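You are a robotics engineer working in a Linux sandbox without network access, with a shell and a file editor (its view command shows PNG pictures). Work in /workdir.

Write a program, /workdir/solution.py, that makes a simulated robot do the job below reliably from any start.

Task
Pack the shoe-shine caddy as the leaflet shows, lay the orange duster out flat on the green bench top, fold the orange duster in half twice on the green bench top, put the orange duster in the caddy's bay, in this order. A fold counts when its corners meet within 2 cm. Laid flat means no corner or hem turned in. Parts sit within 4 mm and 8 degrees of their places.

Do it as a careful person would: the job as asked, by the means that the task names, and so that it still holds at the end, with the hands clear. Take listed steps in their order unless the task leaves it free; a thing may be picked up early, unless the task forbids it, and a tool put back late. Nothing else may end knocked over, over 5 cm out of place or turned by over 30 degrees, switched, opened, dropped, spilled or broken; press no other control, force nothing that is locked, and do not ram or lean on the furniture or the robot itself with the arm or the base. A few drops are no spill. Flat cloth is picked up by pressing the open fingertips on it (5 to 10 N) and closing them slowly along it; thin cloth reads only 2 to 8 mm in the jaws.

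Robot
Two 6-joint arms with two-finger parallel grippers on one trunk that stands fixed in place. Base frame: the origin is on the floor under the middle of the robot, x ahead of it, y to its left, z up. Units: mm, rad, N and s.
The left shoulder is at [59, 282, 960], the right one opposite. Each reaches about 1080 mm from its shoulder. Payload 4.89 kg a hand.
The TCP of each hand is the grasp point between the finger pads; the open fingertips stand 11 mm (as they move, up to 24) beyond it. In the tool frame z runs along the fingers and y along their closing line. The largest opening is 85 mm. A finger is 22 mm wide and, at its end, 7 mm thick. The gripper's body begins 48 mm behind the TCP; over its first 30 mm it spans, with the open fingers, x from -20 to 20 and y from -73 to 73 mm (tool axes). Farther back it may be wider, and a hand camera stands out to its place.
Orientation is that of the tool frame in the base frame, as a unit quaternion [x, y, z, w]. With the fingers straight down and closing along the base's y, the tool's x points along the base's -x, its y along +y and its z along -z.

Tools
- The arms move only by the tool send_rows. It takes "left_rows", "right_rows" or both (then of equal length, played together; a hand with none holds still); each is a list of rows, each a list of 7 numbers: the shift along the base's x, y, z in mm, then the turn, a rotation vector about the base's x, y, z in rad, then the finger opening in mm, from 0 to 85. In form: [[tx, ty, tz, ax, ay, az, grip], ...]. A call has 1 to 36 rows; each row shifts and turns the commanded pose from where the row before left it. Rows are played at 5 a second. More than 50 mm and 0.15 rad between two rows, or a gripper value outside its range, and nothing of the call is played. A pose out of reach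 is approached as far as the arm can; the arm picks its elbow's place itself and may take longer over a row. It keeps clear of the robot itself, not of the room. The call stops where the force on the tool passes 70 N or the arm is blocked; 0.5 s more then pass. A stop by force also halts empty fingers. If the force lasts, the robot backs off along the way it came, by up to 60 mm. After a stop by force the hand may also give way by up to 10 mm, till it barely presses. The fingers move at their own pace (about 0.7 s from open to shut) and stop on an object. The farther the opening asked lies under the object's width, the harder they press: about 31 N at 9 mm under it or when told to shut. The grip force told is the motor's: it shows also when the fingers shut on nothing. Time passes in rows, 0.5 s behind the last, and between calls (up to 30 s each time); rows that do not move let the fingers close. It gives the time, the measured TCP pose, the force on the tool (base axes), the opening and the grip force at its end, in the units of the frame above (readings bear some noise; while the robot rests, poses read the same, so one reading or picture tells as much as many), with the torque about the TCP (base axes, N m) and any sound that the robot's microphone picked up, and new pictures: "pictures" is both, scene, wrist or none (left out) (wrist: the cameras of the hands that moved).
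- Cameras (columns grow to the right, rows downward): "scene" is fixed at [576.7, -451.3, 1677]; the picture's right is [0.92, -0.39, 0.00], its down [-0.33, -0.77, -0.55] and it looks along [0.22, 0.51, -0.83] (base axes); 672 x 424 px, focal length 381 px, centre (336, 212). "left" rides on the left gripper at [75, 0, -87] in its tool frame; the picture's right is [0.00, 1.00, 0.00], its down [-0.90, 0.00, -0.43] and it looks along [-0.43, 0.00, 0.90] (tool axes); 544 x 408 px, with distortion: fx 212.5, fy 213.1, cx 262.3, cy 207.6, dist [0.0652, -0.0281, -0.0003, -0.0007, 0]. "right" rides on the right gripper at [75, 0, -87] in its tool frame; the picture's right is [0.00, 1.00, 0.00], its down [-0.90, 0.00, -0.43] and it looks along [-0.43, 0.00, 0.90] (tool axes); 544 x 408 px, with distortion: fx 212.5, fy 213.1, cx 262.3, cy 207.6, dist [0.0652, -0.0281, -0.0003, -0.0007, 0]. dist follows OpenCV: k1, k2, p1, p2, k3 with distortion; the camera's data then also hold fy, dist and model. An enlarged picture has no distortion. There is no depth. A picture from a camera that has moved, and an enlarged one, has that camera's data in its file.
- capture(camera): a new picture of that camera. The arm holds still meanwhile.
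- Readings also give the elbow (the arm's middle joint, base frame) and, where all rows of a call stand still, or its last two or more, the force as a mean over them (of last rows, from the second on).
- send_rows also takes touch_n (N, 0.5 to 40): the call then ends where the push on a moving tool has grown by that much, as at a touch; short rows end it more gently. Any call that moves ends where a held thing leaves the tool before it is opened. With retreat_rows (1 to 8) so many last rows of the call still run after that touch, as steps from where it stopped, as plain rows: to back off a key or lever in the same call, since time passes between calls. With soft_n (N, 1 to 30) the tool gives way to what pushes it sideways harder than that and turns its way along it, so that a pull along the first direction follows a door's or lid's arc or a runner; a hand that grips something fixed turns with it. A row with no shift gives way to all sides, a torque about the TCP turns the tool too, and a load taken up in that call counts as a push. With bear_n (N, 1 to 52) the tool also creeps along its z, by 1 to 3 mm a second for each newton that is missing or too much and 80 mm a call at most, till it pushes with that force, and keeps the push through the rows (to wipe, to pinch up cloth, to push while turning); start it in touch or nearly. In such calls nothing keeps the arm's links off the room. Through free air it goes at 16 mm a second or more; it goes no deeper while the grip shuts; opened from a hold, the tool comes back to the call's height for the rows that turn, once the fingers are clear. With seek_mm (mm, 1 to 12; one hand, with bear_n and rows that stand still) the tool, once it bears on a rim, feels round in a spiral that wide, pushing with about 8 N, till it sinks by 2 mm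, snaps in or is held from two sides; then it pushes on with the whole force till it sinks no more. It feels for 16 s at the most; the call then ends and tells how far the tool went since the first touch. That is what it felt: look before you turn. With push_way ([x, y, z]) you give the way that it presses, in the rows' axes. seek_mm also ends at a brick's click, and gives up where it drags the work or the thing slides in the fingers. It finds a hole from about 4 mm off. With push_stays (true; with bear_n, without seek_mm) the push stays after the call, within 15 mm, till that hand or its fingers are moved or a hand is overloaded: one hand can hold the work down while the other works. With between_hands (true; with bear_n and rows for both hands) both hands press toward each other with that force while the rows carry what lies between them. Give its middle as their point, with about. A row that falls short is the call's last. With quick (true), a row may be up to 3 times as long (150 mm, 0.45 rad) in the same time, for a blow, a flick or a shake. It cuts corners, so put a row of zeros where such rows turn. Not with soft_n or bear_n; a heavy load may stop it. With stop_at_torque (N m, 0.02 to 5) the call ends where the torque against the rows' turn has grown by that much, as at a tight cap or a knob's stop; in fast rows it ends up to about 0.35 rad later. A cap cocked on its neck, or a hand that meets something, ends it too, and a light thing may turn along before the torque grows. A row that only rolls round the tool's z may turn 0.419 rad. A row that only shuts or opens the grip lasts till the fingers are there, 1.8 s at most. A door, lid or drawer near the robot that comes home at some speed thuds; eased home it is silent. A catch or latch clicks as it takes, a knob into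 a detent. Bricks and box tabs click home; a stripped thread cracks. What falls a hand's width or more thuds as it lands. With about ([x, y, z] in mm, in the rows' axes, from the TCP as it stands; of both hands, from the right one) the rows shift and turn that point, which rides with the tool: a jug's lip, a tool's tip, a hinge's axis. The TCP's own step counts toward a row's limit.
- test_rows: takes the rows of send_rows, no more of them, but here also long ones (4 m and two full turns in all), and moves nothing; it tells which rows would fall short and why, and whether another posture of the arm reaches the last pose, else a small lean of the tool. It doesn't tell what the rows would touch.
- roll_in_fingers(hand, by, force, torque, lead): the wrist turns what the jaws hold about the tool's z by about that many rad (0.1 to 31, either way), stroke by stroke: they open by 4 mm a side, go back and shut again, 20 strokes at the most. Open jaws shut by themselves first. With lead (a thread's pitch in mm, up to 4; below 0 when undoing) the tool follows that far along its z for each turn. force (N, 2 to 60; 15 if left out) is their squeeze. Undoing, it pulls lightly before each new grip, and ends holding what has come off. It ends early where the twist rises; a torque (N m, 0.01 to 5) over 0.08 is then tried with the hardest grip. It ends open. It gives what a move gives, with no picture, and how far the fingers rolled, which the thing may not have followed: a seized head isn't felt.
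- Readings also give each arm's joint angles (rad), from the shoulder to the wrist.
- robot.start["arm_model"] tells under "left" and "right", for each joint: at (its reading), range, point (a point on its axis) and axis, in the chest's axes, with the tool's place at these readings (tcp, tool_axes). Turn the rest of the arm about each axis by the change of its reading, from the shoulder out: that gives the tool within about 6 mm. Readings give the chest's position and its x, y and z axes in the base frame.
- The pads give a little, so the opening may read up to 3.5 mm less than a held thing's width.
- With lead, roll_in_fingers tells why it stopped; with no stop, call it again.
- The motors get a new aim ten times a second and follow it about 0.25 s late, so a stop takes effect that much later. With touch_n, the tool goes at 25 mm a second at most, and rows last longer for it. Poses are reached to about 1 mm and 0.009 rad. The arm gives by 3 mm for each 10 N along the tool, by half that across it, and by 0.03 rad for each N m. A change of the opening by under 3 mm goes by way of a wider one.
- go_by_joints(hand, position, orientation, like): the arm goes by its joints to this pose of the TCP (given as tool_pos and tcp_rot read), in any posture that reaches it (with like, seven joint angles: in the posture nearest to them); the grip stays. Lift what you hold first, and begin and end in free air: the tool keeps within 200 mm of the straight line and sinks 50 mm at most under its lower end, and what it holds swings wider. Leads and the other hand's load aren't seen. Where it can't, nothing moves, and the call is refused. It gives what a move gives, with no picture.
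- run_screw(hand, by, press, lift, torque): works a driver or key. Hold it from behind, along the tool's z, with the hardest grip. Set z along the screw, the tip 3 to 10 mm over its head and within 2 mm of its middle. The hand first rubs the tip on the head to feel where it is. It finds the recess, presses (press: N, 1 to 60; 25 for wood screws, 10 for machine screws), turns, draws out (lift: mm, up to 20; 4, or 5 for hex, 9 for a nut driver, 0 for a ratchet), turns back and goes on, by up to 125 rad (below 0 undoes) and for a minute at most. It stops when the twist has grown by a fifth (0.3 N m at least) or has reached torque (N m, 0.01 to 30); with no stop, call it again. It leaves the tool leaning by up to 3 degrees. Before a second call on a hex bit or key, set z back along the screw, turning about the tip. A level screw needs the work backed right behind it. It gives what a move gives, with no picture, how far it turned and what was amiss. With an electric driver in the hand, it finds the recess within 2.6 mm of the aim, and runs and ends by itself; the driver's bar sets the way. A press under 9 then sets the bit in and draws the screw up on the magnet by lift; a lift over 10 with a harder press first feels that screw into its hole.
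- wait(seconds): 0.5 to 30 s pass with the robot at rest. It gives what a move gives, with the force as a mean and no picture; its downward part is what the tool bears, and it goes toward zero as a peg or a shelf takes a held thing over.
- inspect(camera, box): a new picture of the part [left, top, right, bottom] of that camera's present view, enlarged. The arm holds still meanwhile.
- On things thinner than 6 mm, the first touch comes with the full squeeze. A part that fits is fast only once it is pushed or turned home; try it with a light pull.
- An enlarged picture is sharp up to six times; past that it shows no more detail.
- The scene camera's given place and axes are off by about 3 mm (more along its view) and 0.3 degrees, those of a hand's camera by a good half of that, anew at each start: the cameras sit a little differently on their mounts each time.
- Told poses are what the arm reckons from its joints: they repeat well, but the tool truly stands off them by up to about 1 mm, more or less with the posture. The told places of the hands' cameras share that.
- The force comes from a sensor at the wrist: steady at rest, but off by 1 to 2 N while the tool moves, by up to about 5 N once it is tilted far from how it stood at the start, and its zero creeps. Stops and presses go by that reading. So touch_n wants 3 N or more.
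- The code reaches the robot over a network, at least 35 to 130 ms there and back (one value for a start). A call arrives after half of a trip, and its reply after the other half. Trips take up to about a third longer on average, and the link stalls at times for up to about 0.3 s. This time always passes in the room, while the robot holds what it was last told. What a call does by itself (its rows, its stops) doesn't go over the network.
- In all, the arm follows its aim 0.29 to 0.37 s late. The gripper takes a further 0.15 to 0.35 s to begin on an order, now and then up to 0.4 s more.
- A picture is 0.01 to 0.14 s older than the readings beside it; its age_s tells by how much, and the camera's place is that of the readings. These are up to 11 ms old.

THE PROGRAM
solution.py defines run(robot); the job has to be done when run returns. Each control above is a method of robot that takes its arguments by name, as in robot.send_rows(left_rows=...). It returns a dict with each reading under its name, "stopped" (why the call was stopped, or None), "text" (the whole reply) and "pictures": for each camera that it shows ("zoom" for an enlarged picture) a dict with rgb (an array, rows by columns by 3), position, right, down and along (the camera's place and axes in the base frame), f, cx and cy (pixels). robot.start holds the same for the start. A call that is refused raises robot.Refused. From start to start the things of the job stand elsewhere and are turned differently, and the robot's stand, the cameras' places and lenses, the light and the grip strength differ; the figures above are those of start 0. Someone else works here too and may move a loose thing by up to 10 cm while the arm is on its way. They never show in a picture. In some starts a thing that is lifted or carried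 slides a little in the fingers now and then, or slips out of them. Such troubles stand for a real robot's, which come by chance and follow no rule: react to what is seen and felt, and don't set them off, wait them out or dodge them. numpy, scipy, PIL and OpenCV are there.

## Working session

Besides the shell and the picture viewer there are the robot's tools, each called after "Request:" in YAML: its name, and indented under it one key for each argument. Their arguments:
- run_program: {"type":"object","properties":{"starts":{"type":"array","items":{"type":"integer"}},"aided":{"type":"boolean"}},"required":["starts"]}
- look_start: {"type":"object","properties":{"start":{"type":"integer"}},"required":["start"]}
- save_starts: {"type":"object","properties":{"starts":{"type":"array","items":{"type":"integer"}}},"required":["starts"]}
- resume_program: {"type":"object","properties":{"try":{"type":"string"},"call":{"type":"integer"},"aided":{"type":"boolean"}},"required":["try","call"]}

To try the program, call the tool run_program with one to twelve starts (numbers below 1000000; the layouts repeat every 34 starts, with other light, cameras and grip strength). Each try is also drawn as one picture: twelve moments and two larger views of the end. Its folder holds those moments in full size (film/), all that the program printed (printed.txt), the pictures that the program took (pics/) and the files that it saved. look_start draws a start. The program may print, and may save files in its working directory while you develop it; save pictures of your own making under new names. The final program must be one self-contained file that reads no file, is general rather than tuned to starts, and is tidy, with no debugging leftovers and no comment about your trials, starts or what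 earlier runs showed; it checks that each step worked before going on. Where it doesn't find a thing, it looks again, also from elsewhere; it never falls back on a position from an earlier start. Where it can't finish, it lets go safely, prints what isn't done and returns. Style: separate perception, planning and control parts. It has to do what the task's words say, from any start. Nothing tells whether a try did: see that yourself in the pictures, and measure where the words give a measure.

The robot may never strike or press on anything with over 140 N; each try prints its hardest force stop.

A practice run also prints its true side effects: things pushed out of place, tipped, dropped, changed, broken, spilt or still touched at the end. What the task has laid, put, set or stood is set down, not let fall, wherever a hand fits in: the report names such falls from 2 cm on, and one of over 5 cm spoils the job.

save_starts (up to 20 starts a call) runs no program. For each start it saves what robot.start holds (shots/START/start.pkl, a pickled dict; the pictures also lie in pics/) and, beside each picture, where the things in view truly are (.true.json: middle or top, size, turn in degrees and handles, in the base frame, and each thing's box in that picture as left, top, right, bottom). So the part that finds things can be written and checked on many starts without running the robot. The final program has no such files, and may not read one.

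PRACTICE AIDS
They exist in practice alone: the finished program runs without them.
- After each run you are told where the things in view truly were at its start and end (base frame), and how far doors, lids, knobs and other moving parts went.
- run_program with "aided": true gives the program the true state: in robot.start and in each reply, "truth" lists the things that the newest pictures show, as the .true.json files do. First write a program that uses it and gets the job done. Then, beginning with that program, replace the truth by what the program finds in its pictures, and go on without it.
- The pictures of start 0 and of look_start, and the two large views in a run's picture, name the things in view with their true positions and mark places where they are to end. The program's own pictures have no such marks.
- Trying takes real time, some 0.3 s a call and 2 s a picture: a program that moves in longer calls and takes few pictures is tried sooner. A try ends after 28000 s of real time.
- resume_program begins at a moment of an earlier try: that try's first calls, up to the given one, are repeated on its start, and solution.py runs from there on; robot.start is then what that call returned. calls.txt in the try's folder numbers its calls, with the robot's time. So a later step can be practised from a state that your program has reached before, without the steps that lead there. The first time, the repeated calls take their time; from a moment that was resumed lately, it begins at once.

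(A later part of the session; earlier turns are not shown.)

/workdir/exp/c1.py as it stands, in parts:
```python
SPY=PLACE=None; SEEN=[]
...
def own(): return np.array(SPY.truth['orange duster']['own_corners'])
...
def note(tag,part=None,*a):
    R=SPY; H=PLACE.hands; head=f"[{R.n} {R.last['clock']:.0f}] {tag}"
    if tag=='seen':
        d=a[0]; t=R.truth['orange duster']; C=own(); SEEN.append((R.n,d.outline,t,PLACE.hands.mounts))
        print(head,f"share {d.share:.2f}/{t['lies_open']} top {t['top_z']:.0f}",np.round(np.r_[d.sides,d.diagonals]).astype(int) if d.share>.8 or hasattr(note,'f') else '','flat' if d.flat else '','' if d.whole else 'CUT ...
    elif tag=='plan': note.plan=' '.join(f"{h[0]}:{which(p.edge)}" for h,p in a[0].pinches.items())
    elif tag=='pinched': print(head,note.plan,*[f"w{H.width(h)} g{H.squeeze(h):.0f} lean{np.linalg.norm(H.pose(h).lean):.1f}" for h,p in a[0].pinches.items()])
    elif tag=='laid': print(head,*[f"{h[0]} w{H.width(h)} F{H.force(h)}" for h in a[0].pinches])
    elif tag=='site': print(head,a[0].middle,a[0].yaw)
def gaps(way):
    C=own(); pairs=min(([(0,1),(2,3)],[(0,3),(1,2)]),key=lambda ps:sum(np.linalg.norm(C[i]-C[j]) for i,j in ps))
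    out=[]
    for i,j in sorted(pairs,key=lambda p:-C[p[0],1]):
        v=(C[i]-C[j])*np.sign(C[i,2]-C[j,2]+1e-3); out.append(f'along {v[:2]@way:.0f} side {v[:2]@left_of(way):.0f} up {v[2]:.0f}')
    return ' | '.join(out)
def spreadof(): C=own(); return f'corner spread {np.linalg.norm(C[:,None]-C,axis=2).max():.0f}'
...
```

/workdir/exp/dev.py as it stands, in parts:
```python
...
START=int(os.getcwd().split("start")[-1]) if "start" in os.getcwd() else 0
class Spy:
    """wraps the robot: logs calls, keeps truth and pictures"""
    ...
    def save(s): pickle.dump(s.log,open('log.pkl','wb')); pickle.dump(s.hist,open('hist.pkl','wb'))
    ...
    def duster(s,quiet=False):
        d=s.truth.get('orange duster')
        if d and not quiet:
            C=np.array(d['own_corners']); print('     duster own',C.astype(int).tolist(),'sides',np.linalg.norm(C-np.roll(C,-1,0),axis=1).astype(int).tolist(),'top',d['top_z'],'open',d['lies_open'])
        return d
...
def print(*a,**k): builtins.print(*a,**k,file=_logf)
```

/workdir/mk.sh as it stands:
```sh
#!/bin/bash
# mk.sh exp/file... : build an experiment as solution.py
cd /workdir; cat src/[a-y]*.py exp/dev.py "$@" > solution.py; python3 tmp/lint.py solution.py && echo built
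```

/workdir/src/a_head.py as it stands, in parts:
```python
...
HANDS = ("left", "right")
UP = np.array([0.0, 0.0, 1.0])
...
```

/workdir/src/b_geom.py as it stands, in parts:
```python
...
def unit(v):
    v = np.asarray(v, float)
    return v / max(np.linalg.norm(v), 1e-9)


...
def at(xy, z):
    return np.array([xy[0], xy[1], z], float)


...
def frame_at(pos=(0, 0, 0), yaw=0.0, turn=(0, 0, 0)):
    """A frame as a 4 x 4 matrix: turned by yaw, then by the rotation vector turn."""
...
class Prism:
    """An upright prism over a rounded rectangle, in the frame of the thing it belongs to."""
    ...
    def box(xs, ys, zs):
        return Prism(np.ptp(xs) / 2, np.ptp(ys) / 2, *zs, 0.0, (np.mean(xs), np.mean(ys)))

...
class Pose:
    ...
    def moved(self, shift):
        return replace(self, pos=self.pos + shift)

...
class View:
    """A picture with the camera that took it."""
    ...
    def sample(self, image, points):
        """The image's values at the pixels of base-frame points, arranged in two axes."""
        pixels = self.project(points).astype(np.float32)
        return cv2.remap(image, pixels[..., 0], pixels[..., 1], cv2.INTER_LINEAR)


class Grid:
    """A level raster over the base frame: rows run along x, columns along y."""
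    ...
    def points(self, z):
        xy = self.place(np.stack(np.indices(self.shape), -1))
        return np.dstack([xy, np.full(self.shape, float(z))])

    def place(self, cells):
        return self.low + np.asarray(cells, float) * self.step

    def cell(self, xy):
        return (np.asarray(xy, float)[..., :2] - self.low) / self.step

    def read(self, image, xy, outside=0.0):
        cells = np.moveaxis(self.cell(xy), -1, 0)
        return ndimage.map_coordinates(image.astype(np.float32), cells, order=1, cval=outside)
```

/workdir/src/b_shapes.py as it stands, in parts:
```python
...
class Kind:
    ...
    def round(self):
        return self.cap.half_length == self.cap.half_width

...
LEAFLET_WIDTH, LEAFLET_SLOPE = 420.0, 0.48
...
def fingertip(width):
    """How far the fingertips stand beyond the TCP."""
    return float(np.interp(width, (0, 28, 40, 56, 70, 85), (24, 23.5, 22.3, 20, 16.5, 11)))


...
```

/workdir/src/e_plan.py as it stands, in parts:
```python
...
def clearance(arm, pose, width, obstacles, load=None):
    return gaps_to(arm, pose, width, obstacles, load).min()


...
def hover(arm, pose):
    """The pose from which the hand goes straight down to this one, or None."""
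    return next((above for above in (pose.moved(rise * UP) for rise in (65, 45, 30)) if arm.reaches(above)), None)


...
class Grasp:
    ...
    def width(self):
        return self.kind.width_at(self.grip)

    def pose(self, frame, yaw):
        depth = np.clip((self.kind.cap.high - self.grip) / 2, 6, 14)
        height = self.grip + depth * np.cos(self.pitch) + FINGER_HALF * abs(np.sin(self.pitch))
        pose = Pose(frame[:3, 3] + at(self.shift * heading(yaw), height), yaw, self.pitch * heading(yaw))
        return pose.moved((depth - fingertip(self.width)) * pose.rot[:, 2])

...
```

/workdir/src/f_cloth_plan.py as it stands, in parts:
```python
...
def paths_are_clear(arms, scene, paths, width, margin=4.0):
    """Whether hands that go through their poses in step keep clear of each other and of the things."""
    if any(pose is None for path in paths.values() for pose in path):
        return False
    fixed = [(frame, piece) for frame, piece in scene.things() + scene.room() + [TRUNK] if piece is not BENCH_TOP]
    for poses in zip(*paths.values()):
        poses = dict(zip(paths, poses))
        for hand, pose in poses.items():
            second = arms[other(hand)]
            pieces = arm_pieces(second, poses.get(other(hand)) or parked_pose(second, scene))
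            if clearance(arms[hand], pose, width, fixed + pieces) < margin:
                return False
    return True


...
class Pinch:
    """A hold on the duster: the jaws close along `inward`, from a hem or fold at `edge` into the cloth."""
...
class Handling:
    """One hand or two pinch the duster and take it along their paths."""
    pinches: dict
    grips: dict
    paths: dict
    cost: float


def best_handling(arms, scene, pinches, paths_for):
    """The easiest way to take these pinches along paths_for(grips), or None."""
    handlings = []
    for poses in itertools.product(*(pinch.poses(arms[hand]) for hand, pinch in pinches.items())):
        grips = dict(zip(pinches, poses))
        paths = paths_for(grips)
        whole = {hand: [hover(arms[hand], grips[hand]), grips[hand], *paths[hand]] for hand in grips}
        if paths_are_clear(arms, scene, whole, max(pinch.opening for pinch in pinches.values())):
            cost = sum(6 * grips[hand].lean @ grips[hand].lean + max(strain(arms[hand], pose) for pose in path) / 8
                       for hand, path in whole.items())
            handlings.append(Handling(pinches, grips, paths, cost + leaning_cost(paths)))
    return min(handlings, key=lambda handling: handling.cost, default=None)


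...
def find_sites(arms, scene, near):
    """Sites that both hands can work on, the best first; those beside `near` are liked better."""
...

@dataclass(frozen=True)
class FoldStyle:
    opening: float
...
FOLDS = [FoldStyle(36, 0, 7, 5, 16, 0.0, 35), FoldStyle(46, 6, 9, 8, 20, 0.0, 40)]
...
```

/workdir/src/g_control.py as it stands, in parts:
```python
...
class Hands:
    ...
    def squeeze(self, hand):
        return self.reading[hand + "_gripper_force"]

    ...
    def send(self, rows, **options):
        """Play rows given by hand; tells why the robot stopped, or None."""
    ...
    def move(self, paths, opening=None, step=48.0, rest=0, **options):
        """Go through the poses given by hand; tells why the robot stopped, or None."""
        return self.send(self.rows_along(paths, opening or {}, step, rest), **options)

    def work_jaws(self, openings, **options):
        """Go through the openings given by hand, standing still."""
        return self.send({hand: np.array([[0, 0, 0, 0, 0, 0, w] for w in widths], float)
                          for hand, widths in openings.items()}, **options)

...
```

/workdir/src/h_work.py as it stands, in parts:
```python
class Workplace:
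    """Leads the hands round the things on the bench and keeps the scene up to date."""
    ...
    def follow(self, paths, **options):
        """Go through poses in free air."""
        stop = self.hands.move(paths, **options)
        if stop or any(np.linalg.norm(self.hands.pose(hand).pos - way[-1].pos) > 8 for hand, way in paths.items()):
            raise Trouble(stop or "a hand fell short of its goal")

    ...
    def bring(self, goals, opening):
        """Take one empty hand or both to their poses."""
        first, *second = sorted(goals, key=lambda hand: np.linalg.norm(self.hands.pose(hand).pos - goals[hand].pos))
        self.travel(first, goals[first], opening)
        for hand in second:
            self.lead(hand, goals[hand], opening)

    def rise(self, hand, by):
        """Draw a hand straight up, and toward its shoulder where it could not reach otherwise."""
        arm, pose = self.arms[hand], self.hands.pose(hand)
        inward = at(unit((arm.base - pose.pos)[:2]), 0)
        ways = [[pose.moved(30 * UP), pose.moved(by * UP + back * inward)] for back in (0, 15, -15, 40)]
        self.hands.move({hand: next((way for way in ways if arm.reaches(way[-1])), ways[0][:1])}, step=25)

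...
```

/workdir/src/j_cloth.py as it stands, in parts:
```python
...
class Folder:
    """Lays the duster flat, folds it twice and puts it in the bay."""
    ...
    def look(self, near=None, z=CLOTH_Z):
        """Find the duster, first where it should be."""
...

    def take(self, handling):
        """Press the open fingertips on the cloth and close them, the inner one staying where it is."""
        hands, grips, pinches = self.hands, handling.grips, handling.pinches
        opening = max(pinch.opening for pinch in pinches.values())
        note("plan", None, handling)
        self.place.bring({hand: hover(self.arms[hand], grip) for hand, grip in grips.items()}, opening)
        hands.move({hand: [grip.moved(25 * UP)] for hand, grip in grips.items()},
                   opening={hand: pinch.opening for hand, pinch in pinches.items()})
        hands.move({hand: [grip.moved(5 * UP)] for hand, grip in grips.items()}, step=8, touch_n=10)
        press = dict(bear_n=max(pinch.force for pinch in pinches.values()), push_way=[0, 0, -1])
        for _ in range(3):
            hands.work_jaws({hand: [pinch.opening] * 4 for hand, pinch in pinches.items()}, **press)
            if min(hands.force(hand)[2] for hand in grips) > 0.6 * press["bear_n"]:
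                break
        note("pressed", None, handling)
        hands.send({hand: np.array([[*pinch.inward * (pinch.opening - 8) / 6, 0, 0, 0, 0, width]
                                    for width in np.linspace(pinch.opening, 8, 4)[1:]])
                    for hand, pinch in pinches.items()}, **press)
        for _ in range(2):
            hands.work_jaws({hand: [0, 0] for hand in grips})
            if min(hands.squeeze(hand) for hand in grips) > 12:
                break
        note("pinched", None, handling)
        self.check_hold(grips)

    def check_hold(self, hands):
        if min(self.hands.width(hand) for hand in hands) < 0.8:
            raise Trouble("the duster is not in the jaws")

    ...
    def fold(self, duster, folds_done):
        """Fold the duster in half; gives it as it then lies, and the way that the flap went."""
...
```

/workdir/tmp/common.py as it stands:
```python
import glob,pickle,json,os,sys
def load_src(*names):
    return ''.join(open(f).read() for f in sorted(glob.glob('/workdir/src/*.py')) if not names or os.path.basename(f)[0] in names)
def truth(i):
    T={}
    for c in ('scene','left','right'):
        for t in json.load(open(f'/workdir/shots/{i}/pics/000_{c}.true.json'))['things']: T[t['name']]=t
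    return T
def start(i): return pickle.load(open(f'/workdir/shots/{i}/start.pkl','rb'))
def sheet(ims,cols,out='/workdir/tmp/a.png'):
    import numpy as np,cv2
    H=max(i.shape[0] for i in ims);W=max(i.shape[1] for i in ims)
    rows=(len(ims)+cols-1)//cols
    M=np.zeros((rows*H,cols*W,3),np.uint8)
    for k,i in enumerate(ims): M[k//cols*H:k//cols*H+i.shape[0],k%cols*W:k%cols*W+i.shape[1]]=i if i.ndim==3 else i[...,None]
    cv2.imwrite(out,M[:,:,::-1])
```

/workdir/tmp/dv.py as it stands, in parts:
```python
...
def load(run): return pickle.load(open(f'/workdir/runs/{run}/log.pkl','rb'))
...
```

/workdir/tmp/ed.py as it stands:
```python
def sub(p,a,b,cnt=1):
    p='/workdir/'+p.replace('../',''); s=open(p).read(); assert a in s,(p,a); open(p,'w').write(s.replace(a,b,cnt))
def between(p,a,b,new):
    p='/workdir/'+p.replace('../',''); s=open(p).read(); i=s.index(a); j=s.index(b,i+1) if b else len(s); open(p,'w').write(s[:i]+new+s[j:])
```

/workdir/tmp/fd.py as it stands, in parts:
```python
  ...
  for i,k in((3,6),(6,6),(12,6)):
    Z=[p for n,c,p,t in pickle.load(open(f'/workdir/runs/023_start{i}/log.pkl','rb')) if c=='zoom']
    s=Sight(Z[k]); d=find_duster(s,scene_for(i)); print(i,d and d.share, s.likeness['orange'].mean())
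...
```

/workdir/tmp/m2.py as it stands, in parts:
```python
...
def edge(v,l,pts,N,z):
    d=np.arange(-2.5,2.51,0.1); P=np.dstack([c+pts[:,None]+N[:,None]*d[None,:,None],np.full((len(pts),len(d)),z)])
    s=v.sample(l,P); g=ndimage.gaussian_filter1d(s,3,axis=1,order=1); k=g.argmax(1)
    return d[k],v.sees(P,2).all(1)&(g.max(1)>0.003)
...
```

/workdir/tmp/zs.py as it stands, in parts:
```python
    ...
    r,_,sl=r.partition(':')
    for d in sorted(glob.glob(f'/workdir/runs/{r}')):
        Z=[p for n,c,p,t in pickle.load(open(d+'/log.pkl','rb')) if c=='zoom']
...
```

```bash
cd /workdir; for s in 1 2 3 4 5 6 7 12; do echo "== $s"; cut -c1-125 runs/024_start$s/dev.txt | grep -v "stretch\|FoldStyle\|site\|^real\|   call" | sed 's/^\[[0-9]* [0-9]*\] //; s/seen share //; s/pinched //; s/ lean0.0//g'; done
```

```text
== 1
0.30/0.3 top 805    3:0.6 -:0.1 1:0.1 -:0.1 0:0.0
l:3 r:1 w2.5 g21 w3.6 g18
0.58/0.56 top 766    2:0.9 1:0.6 3:0.5 -:0.3 -:0.0
l:3 r:2 w2.5 g8 w2.5 g18
1.01/0.98 top 752 [255 265 269 264 359 385]   2:0.8 1:0.8 0:0.7
l:0 r:1 w2.5 g21 w2.5 g22
0.99/0.96 top 758 [253 265 276 256 359 382]   2:0.8 1:0.3 0:0.1 -:0.1
l:- r:2 w2.8 g15 w2.5 g16
0.91/0.89 top 762 [234 241 276 245 329 373]   0:0.7 1:0.4 2:0.4 3:0.2
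l:0 r:1 w12.9 g16 w8.1 g3
duster: stopped in row 4 (right hand): the held thing left the tool; the commanded pose is now the measured one; looking agai
0.88/0.84 top 758 [237 234 272 241 320 373]   2:0.6 -:0.4 0:0.3 3:0.2 -:0.1
l:0 r:- w3.6 g16 w12.9 g17
0.86/0.82 top 759 [266 226 283 211 340 362]   2:0.8 -:0.5 -:0.5 -:0.1
l:- r:2 w2.8 g9 w12.9 g16
duster: stopped in row 5 (right hand): the held thing left the tool; the commanded pose is now the measured one; looking agai
0.56/0.54 top 776    0:0.7 -:0.5 1:0.3 -:0.1 -:0.1
l:0 r:- w2.0 g14 w6.4 g4
0.57/0.56 top 778    0:0.5 -:0.2 -:0.0
GAVE UP the duster does not lie flat
== 2
0.44/0.37 top 802    3:0.8 -:0.2 -:0.1 -:0.1 2:0.1
l:3 r:1 w2.8 g20 w8.4 g8 lean0.6
duster: stopped in row 5 (right hand): the held thing left the tool; the commanded pose is now the measured one; looking agai
0.54/0.52 top 786    2:0.9 1:0.4 3:0.2 -:0.1 0:0.1
l:3 r:2 w2.8 g16 w2.4 g16
1.01/0.99 top 755 [267 263 273 260 369 382]   0:0.9 1:0.7 2:0.6 3:0.2 3:0.1
l:0 r:1 w2.8 g16 w1.6 g14 lean0.5
1.03/1.0 top 751 [265 268 271 269 374 385] flat  2:0.8 1:0.5 0:0.4 3:0.4
l:3 r:2 w2.8 g18 w7.6 g2 lean0.2
laid l w2.4 F[-0.5 -0.6  0. ] r w2.4 F[-3.  -0.9 -3.1]
0.52/0.51 top 760 [282 120 271 134 303 305]   -:0.7 1:0.6 -:0.5 0:0.2 3:0.0
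FOLD1 along -56 side 4 up 9 | along 45 side -3 up 1
l:2 w4.0 g20
laid l w3.6 F[ 0.5 -1.1  3.2]
0.25/0.25 top 777 [120 141 119 135 185 180]   -:0.6 -:0.3 0:0.2 -:0.1 -:0.1
FOLD2 corner spread 103 [[28.0, 49.0, 0.0], [10.0, 66.0, 3.0], [-70.0, 26.0, 23.0]]
l:- w10.8 g19
laid l w2.8 F[-0.5 -5.  11.7]
0.59/0.23 top 783 [174 236 174 237 294 293]   -:0.6 -:0.3 -:0.2 -:0.2
STOWED corner spread 111 [  4.7 -16.8]
== 3
0.28/0.28 top 822    3:0.7 -:0.2 -:0.2 -:0.1 1:0.1
l:3 r:- w2.0 g18 w4.9 g34
0.57/0.56 top 782    0:0.9 -:0.5 -:0.5 3:0.2 -:0.0
l:0 r:- w2.3 g24 w2.9 g22
0.78/0.76 top 769    2:0.8 0:0.7 3:0.6 -:0.2
l:3 r:2 w2.3 g32 w2.3 g34
1.02/0.99 top 769 [274 273 270 267 380 387] flat  2:0.9 0:0.9 1:0.7 3:0.4
l:3 r:2 w6.8 g6 w2.3 g21
laid l w2.3 F[ 1.  -0.   0.1] r w2.3 F[ 0.1 -0.   0.4]
0.53/0.52 top 762 [276 133 278 133 307 308]   -:0.9 1:0.8 -:0.8 0:0.7
FOLD1 along -13 side -5 up 20 | along -4 side -2 up 16
l:- w2.3 g34
laid l w2.3 F[1.1 0.3 0.2]
0.33/0.33 top 770 [136 139 206 135 237 193]   -:0.9 -:0.3 3:0.3 -:0.2 2:0.1
FOLD2 corner spread 193 [[-187.0, -1.0, 0.0], [6.0, 15.0, 3.0], [-4.0, 2.0, 9.0]]
l:- w3.2 g34
laid l w3.2 F[2.2 6.  8.3]
0.58/0.34 top 802 [197 269 174 236 292 332]   -:0.9 -:0.8 -:0.4 -:0.3 2:0.1
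STOWED corner spread 243 [-21.6  45.2]
== 4
0.30/0.3 top 795    0:0.7 3:0.4 -:0.4 -:0.2 -:0.1
l:0 r:- w2.3 g23 w6.5 g7
0.42/0.41 top 782    0:0.3 3:0.2 3:0.1 2:0.1
l:0 r:3 w4.0 g30 w2.3 g26 lean0.1
0.81/0.77 top 770 [277 227 231 220 322 353]   1:0.7 -:0.4 -:0.3 0:0.2 0:0.1
l:1 r:- w12.1 g24 w5.9 g8
0.85/0.82 top 758 [276 200 270 237 346 352]   -:0.9 0:0.8 -:0.6 3:0.1
l:- r:- w2.9 g13 w7.2 g11
0.82/0.79 top 761 [268 217 252 234 341 347]   -:0.7 0:0.6 -:0.4 3:0.2
l:0 r:3 w8.5 g26 w8.5 g7
0.95/0.92 top 755 [275 245 277 245 362 376]   2:0.8 0:0.6 1:0.5 3:0.1 3:0.1
l:1 r:2 w3.2 g32 w2.9 g26
0.91/0.88 top 758 [277 243 262 234 353 367]   -:0.8 0:0.8 1:0.3 3:0.1 3:0.1
l:0 r:3 w2.0 g21 w2.3 g32
0.94/0.91 top 756 [269 238 272 254 354 377]   0:0.7 1:0.6 2:0.5 3:0.2
l:1 r:2 w3.2 g28 w3.2 g25
0.89/0.86 top 759 [276 224 269 238 341 372]   0:0.8 1:0.4 2:0.4 3:0.1
GAVE UP the duster does not lie flat
== 5
0.44/0.44 top 788    2:0.8 0:0.8 3:0.8 1:0.0
l:0 r:2 w2.4 g25 w2.4 g32
0.43/0.44 top 765    3:0.8 2:0.2 0:0.1 -:0.0
l:- r:3 w8.1 g10 lean0.1 w2.4 g28 lean0.5
0.87/0.86 top 764 [252 264 250 229 370 331]   3:0.6 2:0.6 0:0.1 -:0.0
l:3 r:2 w2.4 g26 w2.4 g32 lean0.3
1.00/0.98 top 765 [271 249 269 268 361 386]   2:0.7 0:0.5 3:0.4
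l:3 r:2 w2.4 g25 w2.4 g25
0.99/0.97 top 765 [272 251 267 264 358 387]   2:0.8 0:0.4 3:0.3
l:3 r:2 w5.7 g4 w2.4 g24
1.01/0.99 top 765 [273 253 266 269 363 387]   2:0.9 0:0.6 3:0.6
l:3 r:2 w2.7 g20 w2.4 g26
1.01/0.99 top 765 [273 251 267 265 360 386]   2:0.7 0:0.5 3:0.5
l:3 r:2 w5.1 g8 w2.4 g20
1.02/0.99 top 765 [273 250 268 266 360 386]   2:0.8 0:0.6 3:0.5
l:3 r:2 w2.4 g22 w2.4 g24
0.99/0.96 top 765 [269 254 266 266 359 386]   2:0.8 3:0.4 0:0.3
GAVE UP the duster does not lie flat
== 6
0.27/0.26 top 816    0:0.5 3:0.3 -:0.2 -:0.1 -:0.1
l:3 r:1 w3.1 g20 w2.4 g30
duster: no room to draw the duster out; looking again
0.40/0.38 top 779    1:0.4 -:0.3 2:0.2 -:0.2 3:0.1
l:- r:1 w2.8 g13 w1.0 g26 lean0.4
duster: the duster is not in the jaws; looking again
0.39/0.38 top 775    -:0.4 3:0.3 -:0.3 1:0.1 -:0.1
l:1 r:- w2.8 g27 w6.6 g30 lean0.1
0.58/0.56 top 777    0:0.7 -:0.3 3:0.1 -:0.1 -:0.1
l:- r:0 w8.0 g24 w2.4 g30 lean0.4
0.83/0.79 top 775 [267 268 268 160 335 341]   3:0.8 0:0.5 2:0.4 -:0.0 -:0.0
l:2 r:3 w10.5 g29 w2.4 g24
0.98/0.95 top 760 [275 270 270 226 377 357]   0:0.7 2:0.6 3:0.5 -:0.2 -:0.1
l:1 r:0 w2.4 g30 w2.4 g23
0.93/0.89 top 762 [276 248 281 204 370 345]   3:0.6 0:0.6 2:0.5 -:0.3
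l:2 r:- w11.2 g30 w2.8 g6
0.90/0.87 top 759 [285 237 271 222 366 355]   -:0.8 0:0.7 2:0.6 1:0.4
l:1 r:0 w2.4 g25 w2.4 g26
0.94/0.9 top 759 [273 253 276 240 371 367]   2:0.7 3:0.5 0:0.5 1:0.4
GAVE UP the duster does not lie flat
== 7
0.30/0.3 top 795    3:0.7 -:0.3 -:0.1 0:0.1 1:0.0
l:3 r:- w2.0 g43 w6.9 g6
0.64/0.62 top 773    0:0.9 -:0.4 3:0.2 2:0.1
l:3 r:2 w2.0 g6 w8.9 g5
1.01/0.99 top 760 [260 270 272 271 385 374]   1:0.9 0:0.8 3:0.5 2:0.3
l:0 r:1 w2.3 g43 w4.3 g26
duster: a hand fell short of its goal; looking again
0.31/0.3 top 786    -:0.8 -:0.8 -:0.6 -:0.1 0:0.0
l:- r:- w6.3 g7 w5.3 g7 lean0.1
0.65/0.62 top 778    0:0.8 3:0.8 -:0.3 2:0.3 -:0.2
l:- r:- w2.6 g31 w7.3 g7 lean0.1
0.67/0.64 top 772    0:0.9 3:0.9 -:0.5 -:0.3 2:0.3
l:3 r:0 w2.3 g29 w2.3 g34
0.96/0.94 top 757 [275 257 268 258 368 380]   1:0.9 3:0.6 2:0.3 0:0.2
l:2 r:1 w2.3 g27 w2.3 g27
0.93/0.9 top 759 [271 250 280 242 365 374]   0:0.9 2:0.6 3:0.6 1:0.2
l:3 r:0 w2.6 g43 w11.9 g26
0.83/0.81 top 760 [274 220 277 220 351 354]   1:0.8 2:0.6 0:0.4 3:0.3
GAVE UP the duster does not lie flat
== 12
0.26/0.26 top 807    3:0.8 1:0.5 -:0.3 -:0.2 0:0.1
l:- w4.8 g42
0.29/0.3 top 795    -:0.3 2:0.2 -:0.1 -:0.1
l:- r:2 w6.4 g8 lean0.3 w8.4 g29 lean0.2
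0.32/0.32 top 783    3:0.7 -:0.2 -:0.2 -:0.1 2:0.1
l:3 r:2 w2.4 g26 w1.5 g41
0.88/0.85 top 774 [258 192 270 263 328 365]   0:0.8 2:0.7 3:0.7 -:0.4
l:0 r:- w2.0 g8 w2.4 g33
0.93/0.9 top 759 [270 205 285 268 339 387]   0:0.8 3:0.8 2:0.7 -:0.6
l:3 r:2 w2.4 g35 w2.0 g30
1.01/0.98 top 754 [271 265 262 268 365 389]   3:0.9 0:0.6 2:0.5
l:3 r:2 w2.4 g27 w2.4 g25
1.02/0.99 top 754 [271 267 265 268 366 390]   3:0.8 2:0.7 0:0.6
duster: a hand fell short of its goal; looking again
1.02/0.99 top 754 [271 269 262 268 366 390]   3:0.9 2:0.8 0:0.6
l:3 r:2 w2.4 g41 w2.4 g32
0.98/0.95 top 757 [275 251 266 265 365 383]   0:0.6 2:0.6 3:0.6
GAVE UP the duster does not lie flat
```

```bash
cd /workdir; cat > tmp/top.py <<'E'
from common import *
exec(load_src('a','b'))
# top.py cols w run:slice ... rectified top views of the duster (x up, y left), true corners marked
cols,w=int(sys.argv[1]),int(sys.argv[2]); ims=[]
for r in sys.argv[3:]:
    r,_,sl=r.partition(':'); d=f'/workdir/runs/{r}'
    L={n:p for n,c,p,t in pickle.load(open(d+'/log.pkl','rb')) if c=='zoom'}
    S=eval(f"pickle.load(open(d+'/seen.pkl','rb'))[{sl or ':'}]")
    for n,o,t,m in S:
        v=View(L[n]); c=(o.min(0)+o.max(0))/2; g=Grid(c-210,c+210,420/w); im=v.sample(v.rgb,g.points(742)[:w,:w])[::-1,::-1].copy()
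        for i,k in enumerate(t['own_corners']):
            y,x=w-1-g.cell(k[:2]); cv2.circle(im,(int(x),int(y)),2,(0,0,255),-1); cv2.putText(im,f'{i}:{k[2]-741:.0f}',(int(x)-8,int(y)-5),0,.35,(255,255,255))
        cv2.putText(im,f"{r[9:]}/{n} {t['lies_open']}",(2,12),0,.45,(255,255,0)); ims.append(im)
sheet(ims,cols)
E
python3 tmp/top.py 6 300 024_start1:2:5 024_start2:2:4 024_start3:3:4 024_start4:5:9 024_start5:3:5 024_start6:4:9 024_start7:2:3 024_start7:6:9 024_start12:4:7
```

```text
(no output)
```

View /workdir/tmp/a.png

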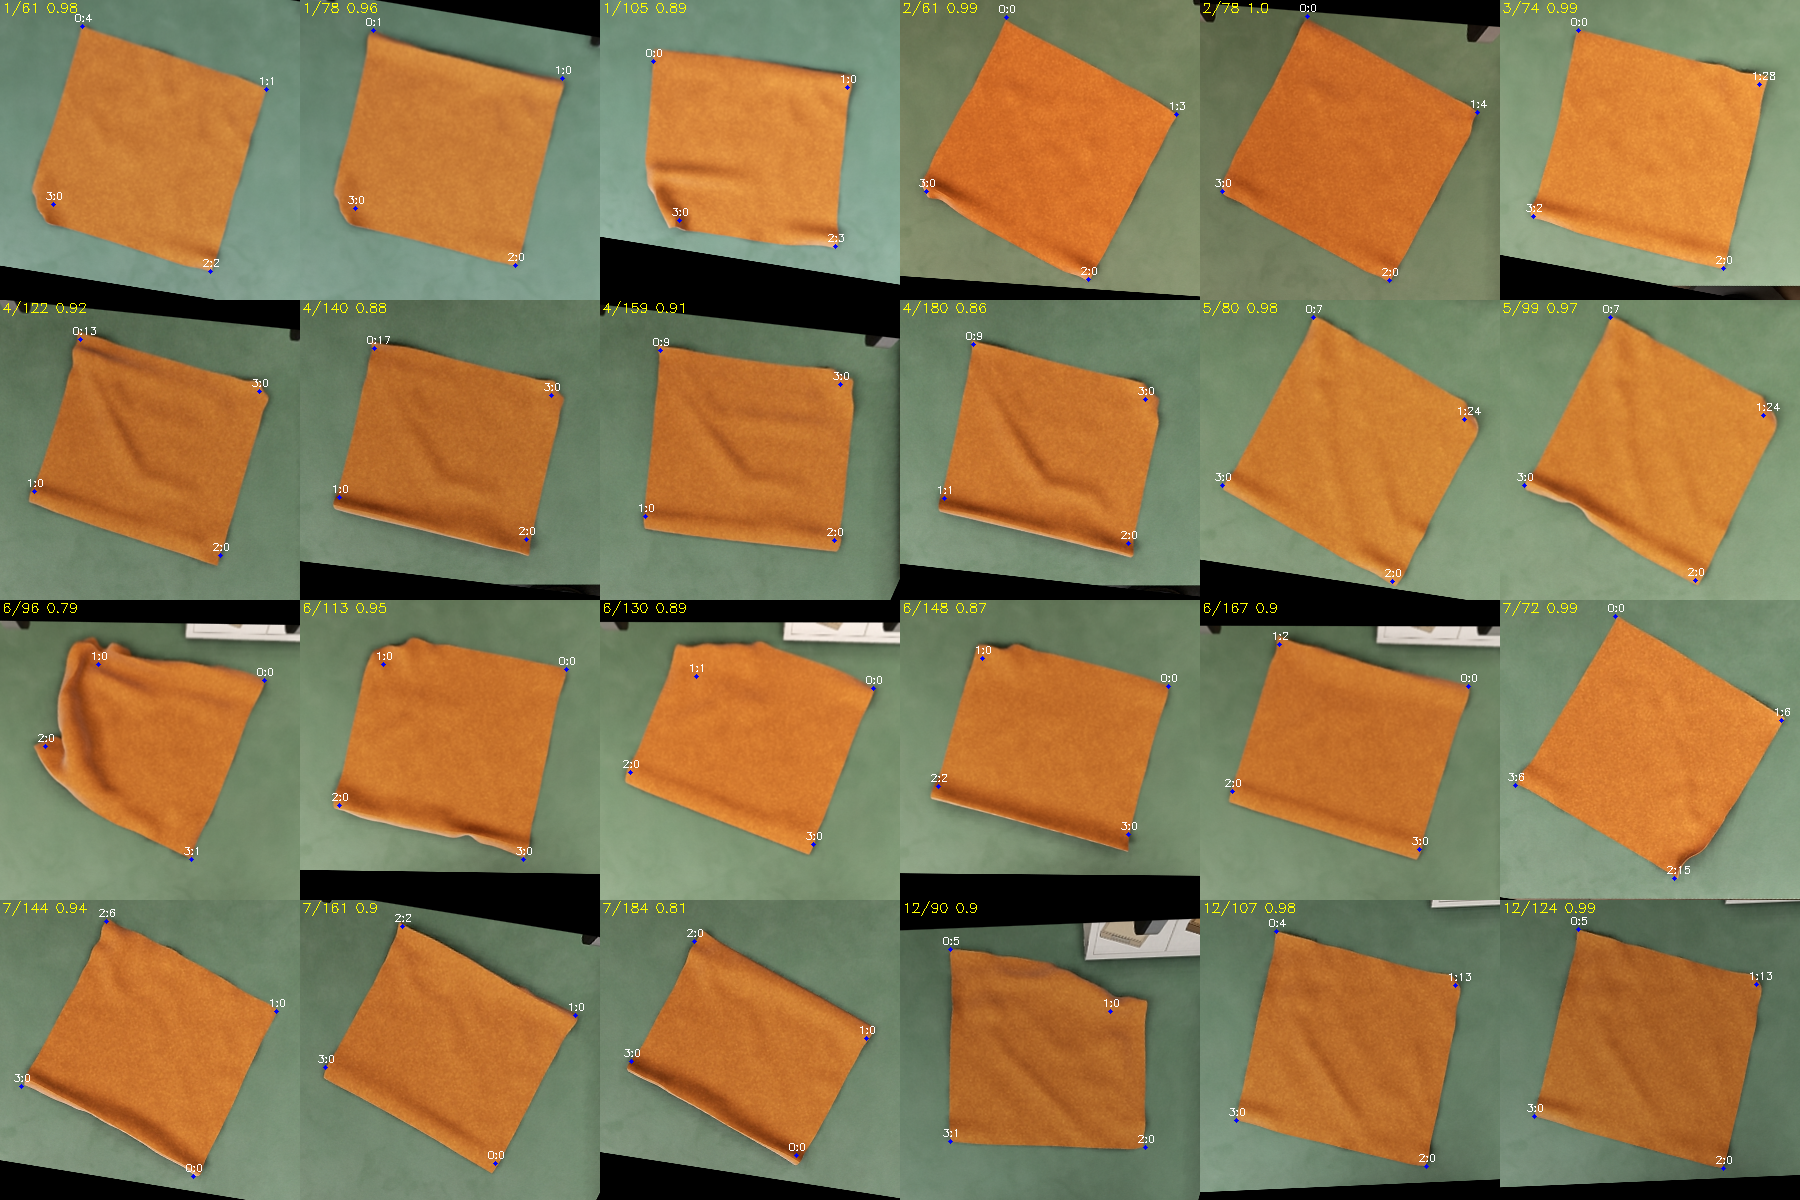

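```bash
cd /workdir; cat > tmp/hi.py <<'E'
import pickle,sys,numpy as np
H=pickle.load(open(f'/workdir/runs/{sys.argv[1]}/hist.pkl','rb')); t0=0
for n,name,k,r in H:
    if int(sys.argv[2])<=n<=int(sys.argv[3]) and 'clock' in r:
        rows={h:k[h+'_rows'] for h in('left','right') if h+'_rows' in k}; o={a:b for a,b in k.items() if 'rows' not in a and a!='push_way'}
        print(n,f"{r['clock']-t0:.1f}s",len(next(iter(rows.values()))) if rows else name,o or '',*[f"|{h[0]} z{r[h+'_tool_pos'][2]:.1f} F{[round(f) for f in r[h+'_force']]} w{r[h+'_gripper_width']}>{rows[h][-1][6]:.0f} g{r[h+'_gripper_force']:.0f}" for h in rows],(r['stopped'] or '')[8:60])
    t0=r.get('clock',t0)
E
grep -h "pinched" runs/024_start1/dev.txt | sed -n 5p;  python3 tmp/hi.py 024_start1 98 110; grep "fell short" -B3 runs/024_start7/dev.txt runs/024_start12/dev.txt | cut -c1-120
```

```text
[114 277] pinched l:0 r:1 w12.9 g16 lean0.0 w8.1 g3 lean0.0
98 1.2s 19 {'touch_n': 3} |l z1043.5 F[-1, -4, -1] w2.8>0 g15 |r z1047.0 F[1, 4, 0] w2.5>0 g16 in row 3 (right hand): the force on the tool changed
99 1.3s 3  |l z1043.3 F[-1, -5, -1] w2.8>0 g15 |r z1045.1 F[1, 4, 0] w2.5>0 g16 
100 4.4s 18  |l z778.5 F[-1, -5, 0] w2.8>0 g15 |r z778.9 F[1, 4, 1] w2.5>0 g16 
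101 2.8s 2  |l z778.0 F[0, 0, -1] w27.7>28 g0 |r z779.4 F[0, 0, 0] w27.7>28 g0 
102 2.3s 8  |l z868.3 F[-1, 0, -1] w27.7>28 g0 |r z867.2 F[0, 0, 0] w27.7>28 g0 
103 5.5s 24  |r z1120.4 F[0, 0, 0] w85.1>85 g0 
104 4.3s 18  |l z1072.3 F[0, 0, -1] w85.1>85 g0 
106 5.8s 20  |l z830.1 F[1, -1, 0] w36.4>36 g0 
107 5.4s 23  |r z829.6 F[0, 0, 0] w36.1>36 g0 
108 1.0s 1  |l z789.6 F[0, -1, 0] w36.4>36 g0 |r z789.3 F[0, 0, 1] w36.1>36 g0 
109 1.5s 3 {'touch_n': 10} |l z769.8 F[0, -1, 0] w36.4>36 g0 |r z769.8 F[0, 0, 0] w36.1>36 g0 
110 1.5s 4 {'bear_n': 7.0} |l z764.2 F[0, -1, 10] w36.7>36 g1 |r z763.3 F[0, -2, 8] w36.4>36 g1 
runs/024_start7/dev.txt-[51 123] pinched l:3 r:2 w2.0 g6 lean0.0 w8.9 g5 lean0.0
runs/024_start7/dev.txt-[72 163] seen share 1.01/0.99 top 760 [260 270 272 271 385 374]   1:0.9 0:0.8 3:0.5 2:0.3
runs/024_start7/dev.txt-[80 182] pinched l:0 r:1 w2.3 g43 lean0.0 w4.3 g26 lean0.0
runs/024_start7/dev.txt:duster: a hand fell short of its goal; looking again
--
runs/024_start12/dev.txt-      call 121 send_rows right hand out of reach, approached as far as the arm can: row 2 (row 
runs/024_start12/dev.txt-[124 321] seen share 1.02/0.99 top 754 [271 267 265 268 366 390]   3:0.8 2:0.7 0:0.6
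runs/024_start12/dev.txt-      call 126 send_rows right hand out of reach, approached as far as the arm can: row 22 (row
runs/024_start12/dev.txt:duster: a hand fell short of its goal; looking again
```

```bash
cd /workdir; python3 tmp/hi.py 024_start1 110 116; echo; python3 tmp/hi.py 024_start3 78 85; python3 - <<'E'
import pickle,glob,numpy as np
for d in sorted(glob.glob('/workdir/runs/024_*')):
    for n,name,k,r in pickle.load(open(d+'/hist.pkl','rb')):
        for l in r['text'].split('\n'):
            if 'out of reach' in l: print(d[-7:],n,l[:330],r['right_tool_pos'],r['right_joint angles'],r['left_tool_pos'])
E
python3 tmp/hi.py 024_start7 80 86; grep -n "no room" -B3 runs/024_start6/dev.txt | cut -c1-100
```

```text
110 1.5s 4 {'bear_n': 7.0} |l z764.2 F[0, -1, 10] w36.7>36 g1 |r z763.3 F[0, -2, 8] w36.4>36 g1 
111 1.5s 4 {'bear_n': 7.0} |l z764.2 F[-1, -1, 7] w36.7>36 g1 |r z763.3 F[0, -1, 6] w36.4>36 g1 
112 2.0s 3 {'bear_n': 7.0} |l z765.8 F[1, 0, 5] w12.9>8 g16 |r z764.9 F[1, -1, 8] w8.1>8 g2 
113 5.9s 2  |l z765.7 F[0, -1, 9] w12.3>0 g16 |r z764.9 F[1, -1, 7] w8.1>0 g2 
114 1.1s 2  |l z765.6 F[-5, -2, 21] w12.9>0 g16 |r z764.9 F[0, -1, 8] w8.1>0 g3 
115 1.1s 18  |l z797.0 F[2, 0, -3] w8.7>0 g18 |r z796.3 F[1, 0, -2] w0.0>0 g17 in row 4 (right hand): the held thing left the tool;
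116 1.7s 2  |r z798.9 F[0, 0, 1] w40.0>40 g0 

78 1.4s 3 {'touch_n': 10} |l z770.2 F[1, 0, 1] w36.4>36 g0 |r z770.2 F[0, 0, 1] w36.0>36 g0 
79 1.4s 4 {'bear_n': 7} |l z764.1 F[0, 0, 7] w36.7>36 g0 |r z764.0 F[-2, -2, 8] w36.4>36 g1 
80 1.4s 4 {'bear_n': 7} |l z764.1 F[0, 0, 6] w36.7>36 g0 |r z764.1 F[-1, -2, 6] w36.4>36 g0 
81 1.9s 3 {'bear_n': 7} |l z765.8 F[-1, 0, 12] w6.8>8 g6 |r z765.4 F[0, -1, 8] w3.6>8 g7 
82 5.8s 2  |l z765.8 F[-1, 0, 10] w6.8>0 g6 |r z765.4 F[0, 0, 7] w2.3>0 g21 
83 1.0s 2  |l z765.8 F[-1, 0, 10] w6.8>0 g6 |r z765.4 F[0, 0, 7] w2.3>0 g21 
84 4.3s 18  |l z778.5 F[1, 0, 0] w2.3>0 g35 |r z777.6 F[0, 0, 1] w2.3>0 g21 
85 1.6s 2  |l z778.5 F[1, 0, 0] w28.4>28 g0 |r z777.7 F[0, 0, 0] w28.4>28 g0 
start12 69 right hand out of reach, approached as far as the arm can: row 2 (row 2: the arm would meet the other arm; short by 9.0 mm and 0.0 rad) [324.2, 358.8, 777.5] [1.08, 0.998, 0.0, 1.023, 2.026, 1.567, -0.241] [372.1, 583.2, 777.8]
start12 104 right hand out of reach, approached as far as the arm can: row 2 (row 2: the arm would meet the other arm; short by 5.0 mm and 0.0 rad) [315.2, 341.3, 778.5] [1.079, 0.955, 0.0, 1.108, 2.058, 1.569, -0.244] [376.6, 602.5, 778.2]
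start12 121 right hand out of reach, approached as far as the arm can: row 2 (row 2: the arm would meet the other arm; short by 6.0 mm and 0.0 rad) [319.0, 348.9, 778.4] [1.08, 0.976, 0.0, 1.066, 2.039, 1.573, -0.237] [374.1, 593.5, 778.3]
start12 126 right hand out of reach, approached as far as the arm can: row 22 (row 22: the arm would meet the other arm; short by 15.0 mm and 0.017 rad) [319.9, 337.2, 914.9] [1.075, 0.815, 0.0, 1.002, 1.817, 1.58, -0.218] [384.1, 590.5, 829.6]
start12 135 left hand out of reach, approached as far as the arm can: row 1 (row 1: the arm would meet the other arm; short by 7.0 mm and 0.0 rad) [317.4, 351.7, 783.0] [1.082, 0.974, 0.0, 1.058, 2.03, 1.564, -0.239] [384.3, 589.5, 789.8]
start12 146 right hand out of reach, approached as far as the arm can: row 2 (row 2: the arm would meet the other arm; short by 8.0 mm and 0.0 rad) [319.6, 349.4, 778.2] [1.079, 0.979, 0.0, 1.058, 2.028, 1.571, -0.236] [374.0, 593.8, 777.4]
80 1.5s 2  |l z765.6 F[-2, 0, 9] w2.3>0 g43 |r z768.0 F[0, -2, 12] w4.3>0 g26 
81 4.3s 18  |l z1044.1 F[0, 0, 0] w2.3>0 g43 |r z1040.8 F[0, 0, 0] w2.0>0 g42 
82 1.6s 2  |r z1041.0 F[0, 0, -1] w39.9>40 g0 
83 1.5s 4  |r z1101.3 F[0, 0, -1] w39.9>40 g0 
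84 4.2s 17  |r z1120.0 F[-1, 0, 0] w85.1>85 g0 
85 3.7s 15  |l z777.8 F[-1, 0, 0] w2.3>0 g43 
86 1.9s 2  |l z777.5 F[-1, 0, 0] w40.3>40 g0 |r z1120.4 F[0, 0, -1] w39.9>40 g0 
2-[22 40] seen share 0.27/0.26 top 816    0:0.5 3:0.3 -:0.2 -:0.1 -:0.1
3-[22 40] site [505. 416.] -0.25
4-[30 64] pinched l:3 r:1 w3.1 g20 lean0.0 w2.4 g30 lean0.0
5:duster: no room to draw the duster out; looking again
```

```bash
cd /workdir/tmp; python3 - <<'E'
from ed import *
F='src/f_cloth_plan.py'; J='src/j_cloth.py'
sub(F,'''            if clearance(arms[hand], pose, width, fixed + pieces) < margin:
''','''            crowded = len(poses) > 1 and np.linalg.norm((pose.pos - second.base)[:2]) < 315
            if crowded or clearance(arms[hand], pose, width, fixed + pieces) < margin:
''')
sub(F,'def best_handling(arms, scene, pinches, paths_for):','def best_handling(arms, scene, pinches, paths_for, width=0.0):')
sub(F,'max(pinch.opening for pinch in pinches.values())):','max(width, *(pinch.opening for pinch in pinches.values()))):')
sub(F,'''@dataclass(frozen=True)
class FoldStyle''','''STROKE = (8.0, 78.0)  # the opening before and after


def plan_stroke(arms, scene, edge, way, force=5.0):
    """One fingertip holds the duster down while the other smooths it out along a way and over its edge."""
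    shut, wide = STROKE
    pinch = Pinch(edge - (wide - shut - 4) * way, -way, shut, force=force)

    def paths_for(grips):
        (hand, grip), = grips.items()
        return {hand: [grip.moved(at((wide - shut) / 2 * way, fingertip(wide) - fingertip(shut)))]}

    handlings = (best_handling(arms, scene, {hand: pinch}, paths_for, wide) for hand in HANDS)
    return min(filter(None, handlings), key=lambda handling: handling.cost, default=None)


@dataclass(frozen=True)
class FoldStyle''')
sub('src/h_work.py','way[-1].pos) > 8 for','way[-1].pos) > 14 for')
between(J,'    def take(self','    def check_hold','''    def press_down(self, openings, force):
        for _ in range(3):
            self.hands.work_jaws({hand: [opening] * 4 for hand, opening in openings.items()}, bear_n=force, push_way=[0, 0, -1])
            if min(self.hands.force(hand)[2] for hand in openings) > 0.6 * force:
                break

    def set_fingertips(self, handling):
        """Press the fingertips on the cloth, as far apart as each pinch begins."""
        hands, grips = self.hands, handling.grips
        openings = {hand: pinch.opening for hand, pinch in handling.pinches.items()}
        note("plan", None, handling)
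        self.place.bring({hand: hover(self.arms[hand], grip) for hand, grip in grips.items()}, max(openings.values()))
        hands.move({hand: [grip.moved(25 * UP)] for hand, grip in grips.items()}, opening=openings)
        hands.move({hand: [grip.moved(3 * UP)] for hand, grip in grips.items()}, step=8, touch_n=10)
        self.press_down(openings, handling.force)

    def slide_jaws(self, inwards, first, last, force):
        """Change the openings while pressing down, the inner fingertip staying where it is."""
        rows = {}
        for hand, inward in inwards.items():
            widths = np.linspace(first[hand], last, 2 + int(max(abs(last - one) for one in first.values()) / 10))
            rows[hand] = np.array([[*inward * (a - b) / 2, fingertip(b) - fingertip(a), 0, 0, 0, b]
                                   for a, b in zip(widths, widths[1:])])
        self.hands.send(rows, bear_n=force, push_way=[0, 0, -1])

    def take(self, handling):
        """Press the open fingertips on the cloth and close them along it."""
        hands, pinches = self.hands, handling.pinches
        self.set_fingertips(handling)
        self.slide_jaws({hand: pinch.inward for hand, pinch in pinches.items()},
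                        {hand: pinch.opening for hand, pinch in pinches.items()}, 0, handling.force)
        note("closed", None, handling)
        for _ in range(3):
            hands.send({hand: np.tile([0, 0, 0.6, 0, 0, 0, 0], (4, 1)) for hand in pinches})
            note("closed", None, handling)
            if min(hands.squeeze(hand) for hand in pinches) > 12:
                break
        note("pinched", None, handling)
        self.check_hold(pinches)

    def smooth(self, edge, way, **how):
        handling = plan_stroke(self.arms, self.scene, edge, way, **how)
        if handling:
            hand, = handling.grips
            self.set_fingertips(handling)
            self.slide_jaws({hand: -way}, {hand: STROKE[0]}, STROKE[1], handling.force)
            self.place.rise(hand, 70)

''')
sub(F,'''    cost: float


def best''','''    cost: float

    @property
    def force(self):
        return max(pinch.force for pinch in self.pinches.values())


def best''')
sub('exp/c1.py',"    elif tag=='laid'","    elif tag=='closed' and VERB: print(head,*[f\"w{H.width(h)} g{H.squeeze(h):.0f} F{H.force(h)[2]:.0f}\" for h in a[0].pinches])\n    elif tag=='laid'")
sub('exp/c1.py',"SEEN=[]","SEEN=[]; VERB=0")
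E
cat > ../exp/rs.py <<'E'
import json
def resume(robot,name):
    global SPY,PLACE,VERB
    VERB=1; SPY=R=Spy(robot); PLACE=place=Workplace(R); sc=place.scene; T={}; note.f=1
    for c in ('scene','left','right'):
        for t in json.load(open(f'/workdir/shots/{START%34}/pics/000_{c}.true.json'))['things']: T[t['name']]=t
    b=np.array(T['green bench top']['top']); sc.bench=b[:2]-[355,695]; sc.caddy=frame_at((b[0]-135,b[1]-110,740),0)
    f=frame_at((b[0]+140,b[1]-40,740)); sc.leaflet=[(f@frame_at(turn=(0,LEAFLET_SLOPE,0)),Prism.box((0,90),(-250,250),(0,305)))]
    S=pickle.load(open(f'/workdir/runs/{name}/seen.pkl','rb')); place.hands.mounts=S[0][3]
    F=Folder(place); F.site=next(find_sites(place.arms,sc,F.last_seen)); return F
def heights(): return 'z',(own()[:,2]-741).astype(int),'sides',np.linalg.norm(own()-np.roll(own(),-1,0),axis=1).astype(int)
def run(robot):
    try: experiment(robot)
    except Trouble as e: print('GAVE UP',e)
    finally: pickle.dump(SEEN,open('seen.pkl','wb')); SPY.save(); print('real',time.time()-SPY.t0)
E
cat > ../exp/x1.py <<'E'
def experiment(robot):
    F=resume(robot,'024_start3'); d=F.look(F.site.middle); print(*heights())
    tip=min(d.tips,key=lambda t:np.linalg.norm(t-own()[1,:2])); F.smooth(tip,unit(tip-d.middle)); d=F.look(); print(*heights())
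    FOLDS[0]=replace(FOLDS[0],sweep=0,low=12); FOLDS[1]=replace(FOLDS[1],sweep=0,low=14)
    tips=d.tips; d,way=F.fold(d,0); print('FOLD1',gaps(way))
    far=sorted(tips,key=lambda t:t@way)[2:]; mid=np.mean(far,0)
    for t in far: F.smooth(t+12*unit(mid-t),way)
    d=F.look(); print('IRONED',gaps(way))
    F.smooth(mid,way); d=F.look(); print('IRONED',gaps(way))
    tips=d.tips; d,way=F.fold(d,1); print('FOLD2',spreadof())
    far=sorted(tips,key=lambda t:t@way)[2:]; mid=np.mean(far,0)
    F.smooth(mid,way); d=F.look(); print('IRONED',spreadof(),own())
E
cd ..; ./mk.sh exp/c1.py exp/rs.py exp/x1.py
```

```text
UNDEFINED vary in run
DUPLICATE {'run'}
```

```bash
cd /workdir; python3 - <<'E'
s=open('exp/c1.py').read(); i=s.index('def run(robot)'); open('exp/c0.py','w').write(s[:i]); open('exp/c1.py','w').write(s[i:])
E
./mk.sh exp/c0.py exp/rs.py exp/x1.py
```

```text
built
```

Request:
resume_program:
  try: "024_start3"
  call: 74
  aided: true

```text
start 3: the program ran to its end; ended at 321 s after 66 calls; force stops 0; side effects: none; picture: runs/025_start3/film.png
truly, at the start (base frame, mm): black wax tin middle [530.0, -331.0, 753.0], turned -113.0 degrees; brown wax tin middle [490.0, -243.0, 753.0], turned -152.0 degrees; cream wax tin middle [780.0, -351.0, 753.0], turned -39.0 degrees; black dauber middle [510.0, -400.0, 768.0], turned -33.0 degrees; brown dauber middle [599.0, -345.0, 768.0], turned 76.0 degrees; cream dauber middle [649.0, -280.0, 768.0], turned -24.0 degrees; blue cream pot middle [874.0, -359.0, 763.0], turned 9.0 degrees; red cream pot middle [531.0, -493.0, 763.0], turned 97.0 degrees; black buffing brush middle [811.0, -261.0, 758.0], turned 173.0 degrees; brown buffing brush middle [662.0, -496.0, 758.0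], turned 102.0 degrees; orange duster middle [575.0, 273.0, 760.0], its own corners [[664.0, 312.0, 752.0], [645.0, 230.0, 742.0], [611.0, 241.0, 766.0], [478.0, 357.0, 741.0]], 28% lying open; green bench top top [780.0, 50.0, 740.0], turned -90.0 degrees; caddy's bay top [552.0, -60.0, 752.0], turned -90.0 degrees; shoe-shine caddy middle [645.0, -60.0, 758.0], turned -90.0 degrees
truly, at the end (base frame, mm): black wax tin middle [530.0, -331.0, 753.0], turned -113.0 degrees; brown wax tin middle [490.0, -243.0, 753.0], turned -152.0 degrees; cream wax tin middle [780.0, -351.0, 753.0], turned -39.0 degrees; black dauber middle [510.0, -400.0, 768.0], turned -33.0 degrees; brown dauber middle [599.0, -345.0, 768.0], turned 76.0 degrees; cream dauber middle [649.0, -280.0, 768.0], turned -24.0 degrees; blue cream pot middle [874.0, -359.0, 763.0], turned 9.0 degrees; red cream pot middle [531.0, -493.0, 763.0], turned 97.0 degrees; black buffing brush middle [811.0, -261.0, 758.0], turned 173.0 degrees; brown buffing brush middle [662.0, -496.0, 758.0], turned 102.0 degrees; orange duster middle [766.0, 377.0, 747.0], its own corners [[836.0, 426.0, 741.0], [806.0, 404.0, 767.0], [849.0, 427.0, 745.0], [855.0, 420.0, 741.0]], 27% lying open; green bench top top [780.0, 50.0, 740.0], turned -90.0 degrees; caddy's bay top [552.0, -60.0, 752.0], turned -90.0 degrees
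```

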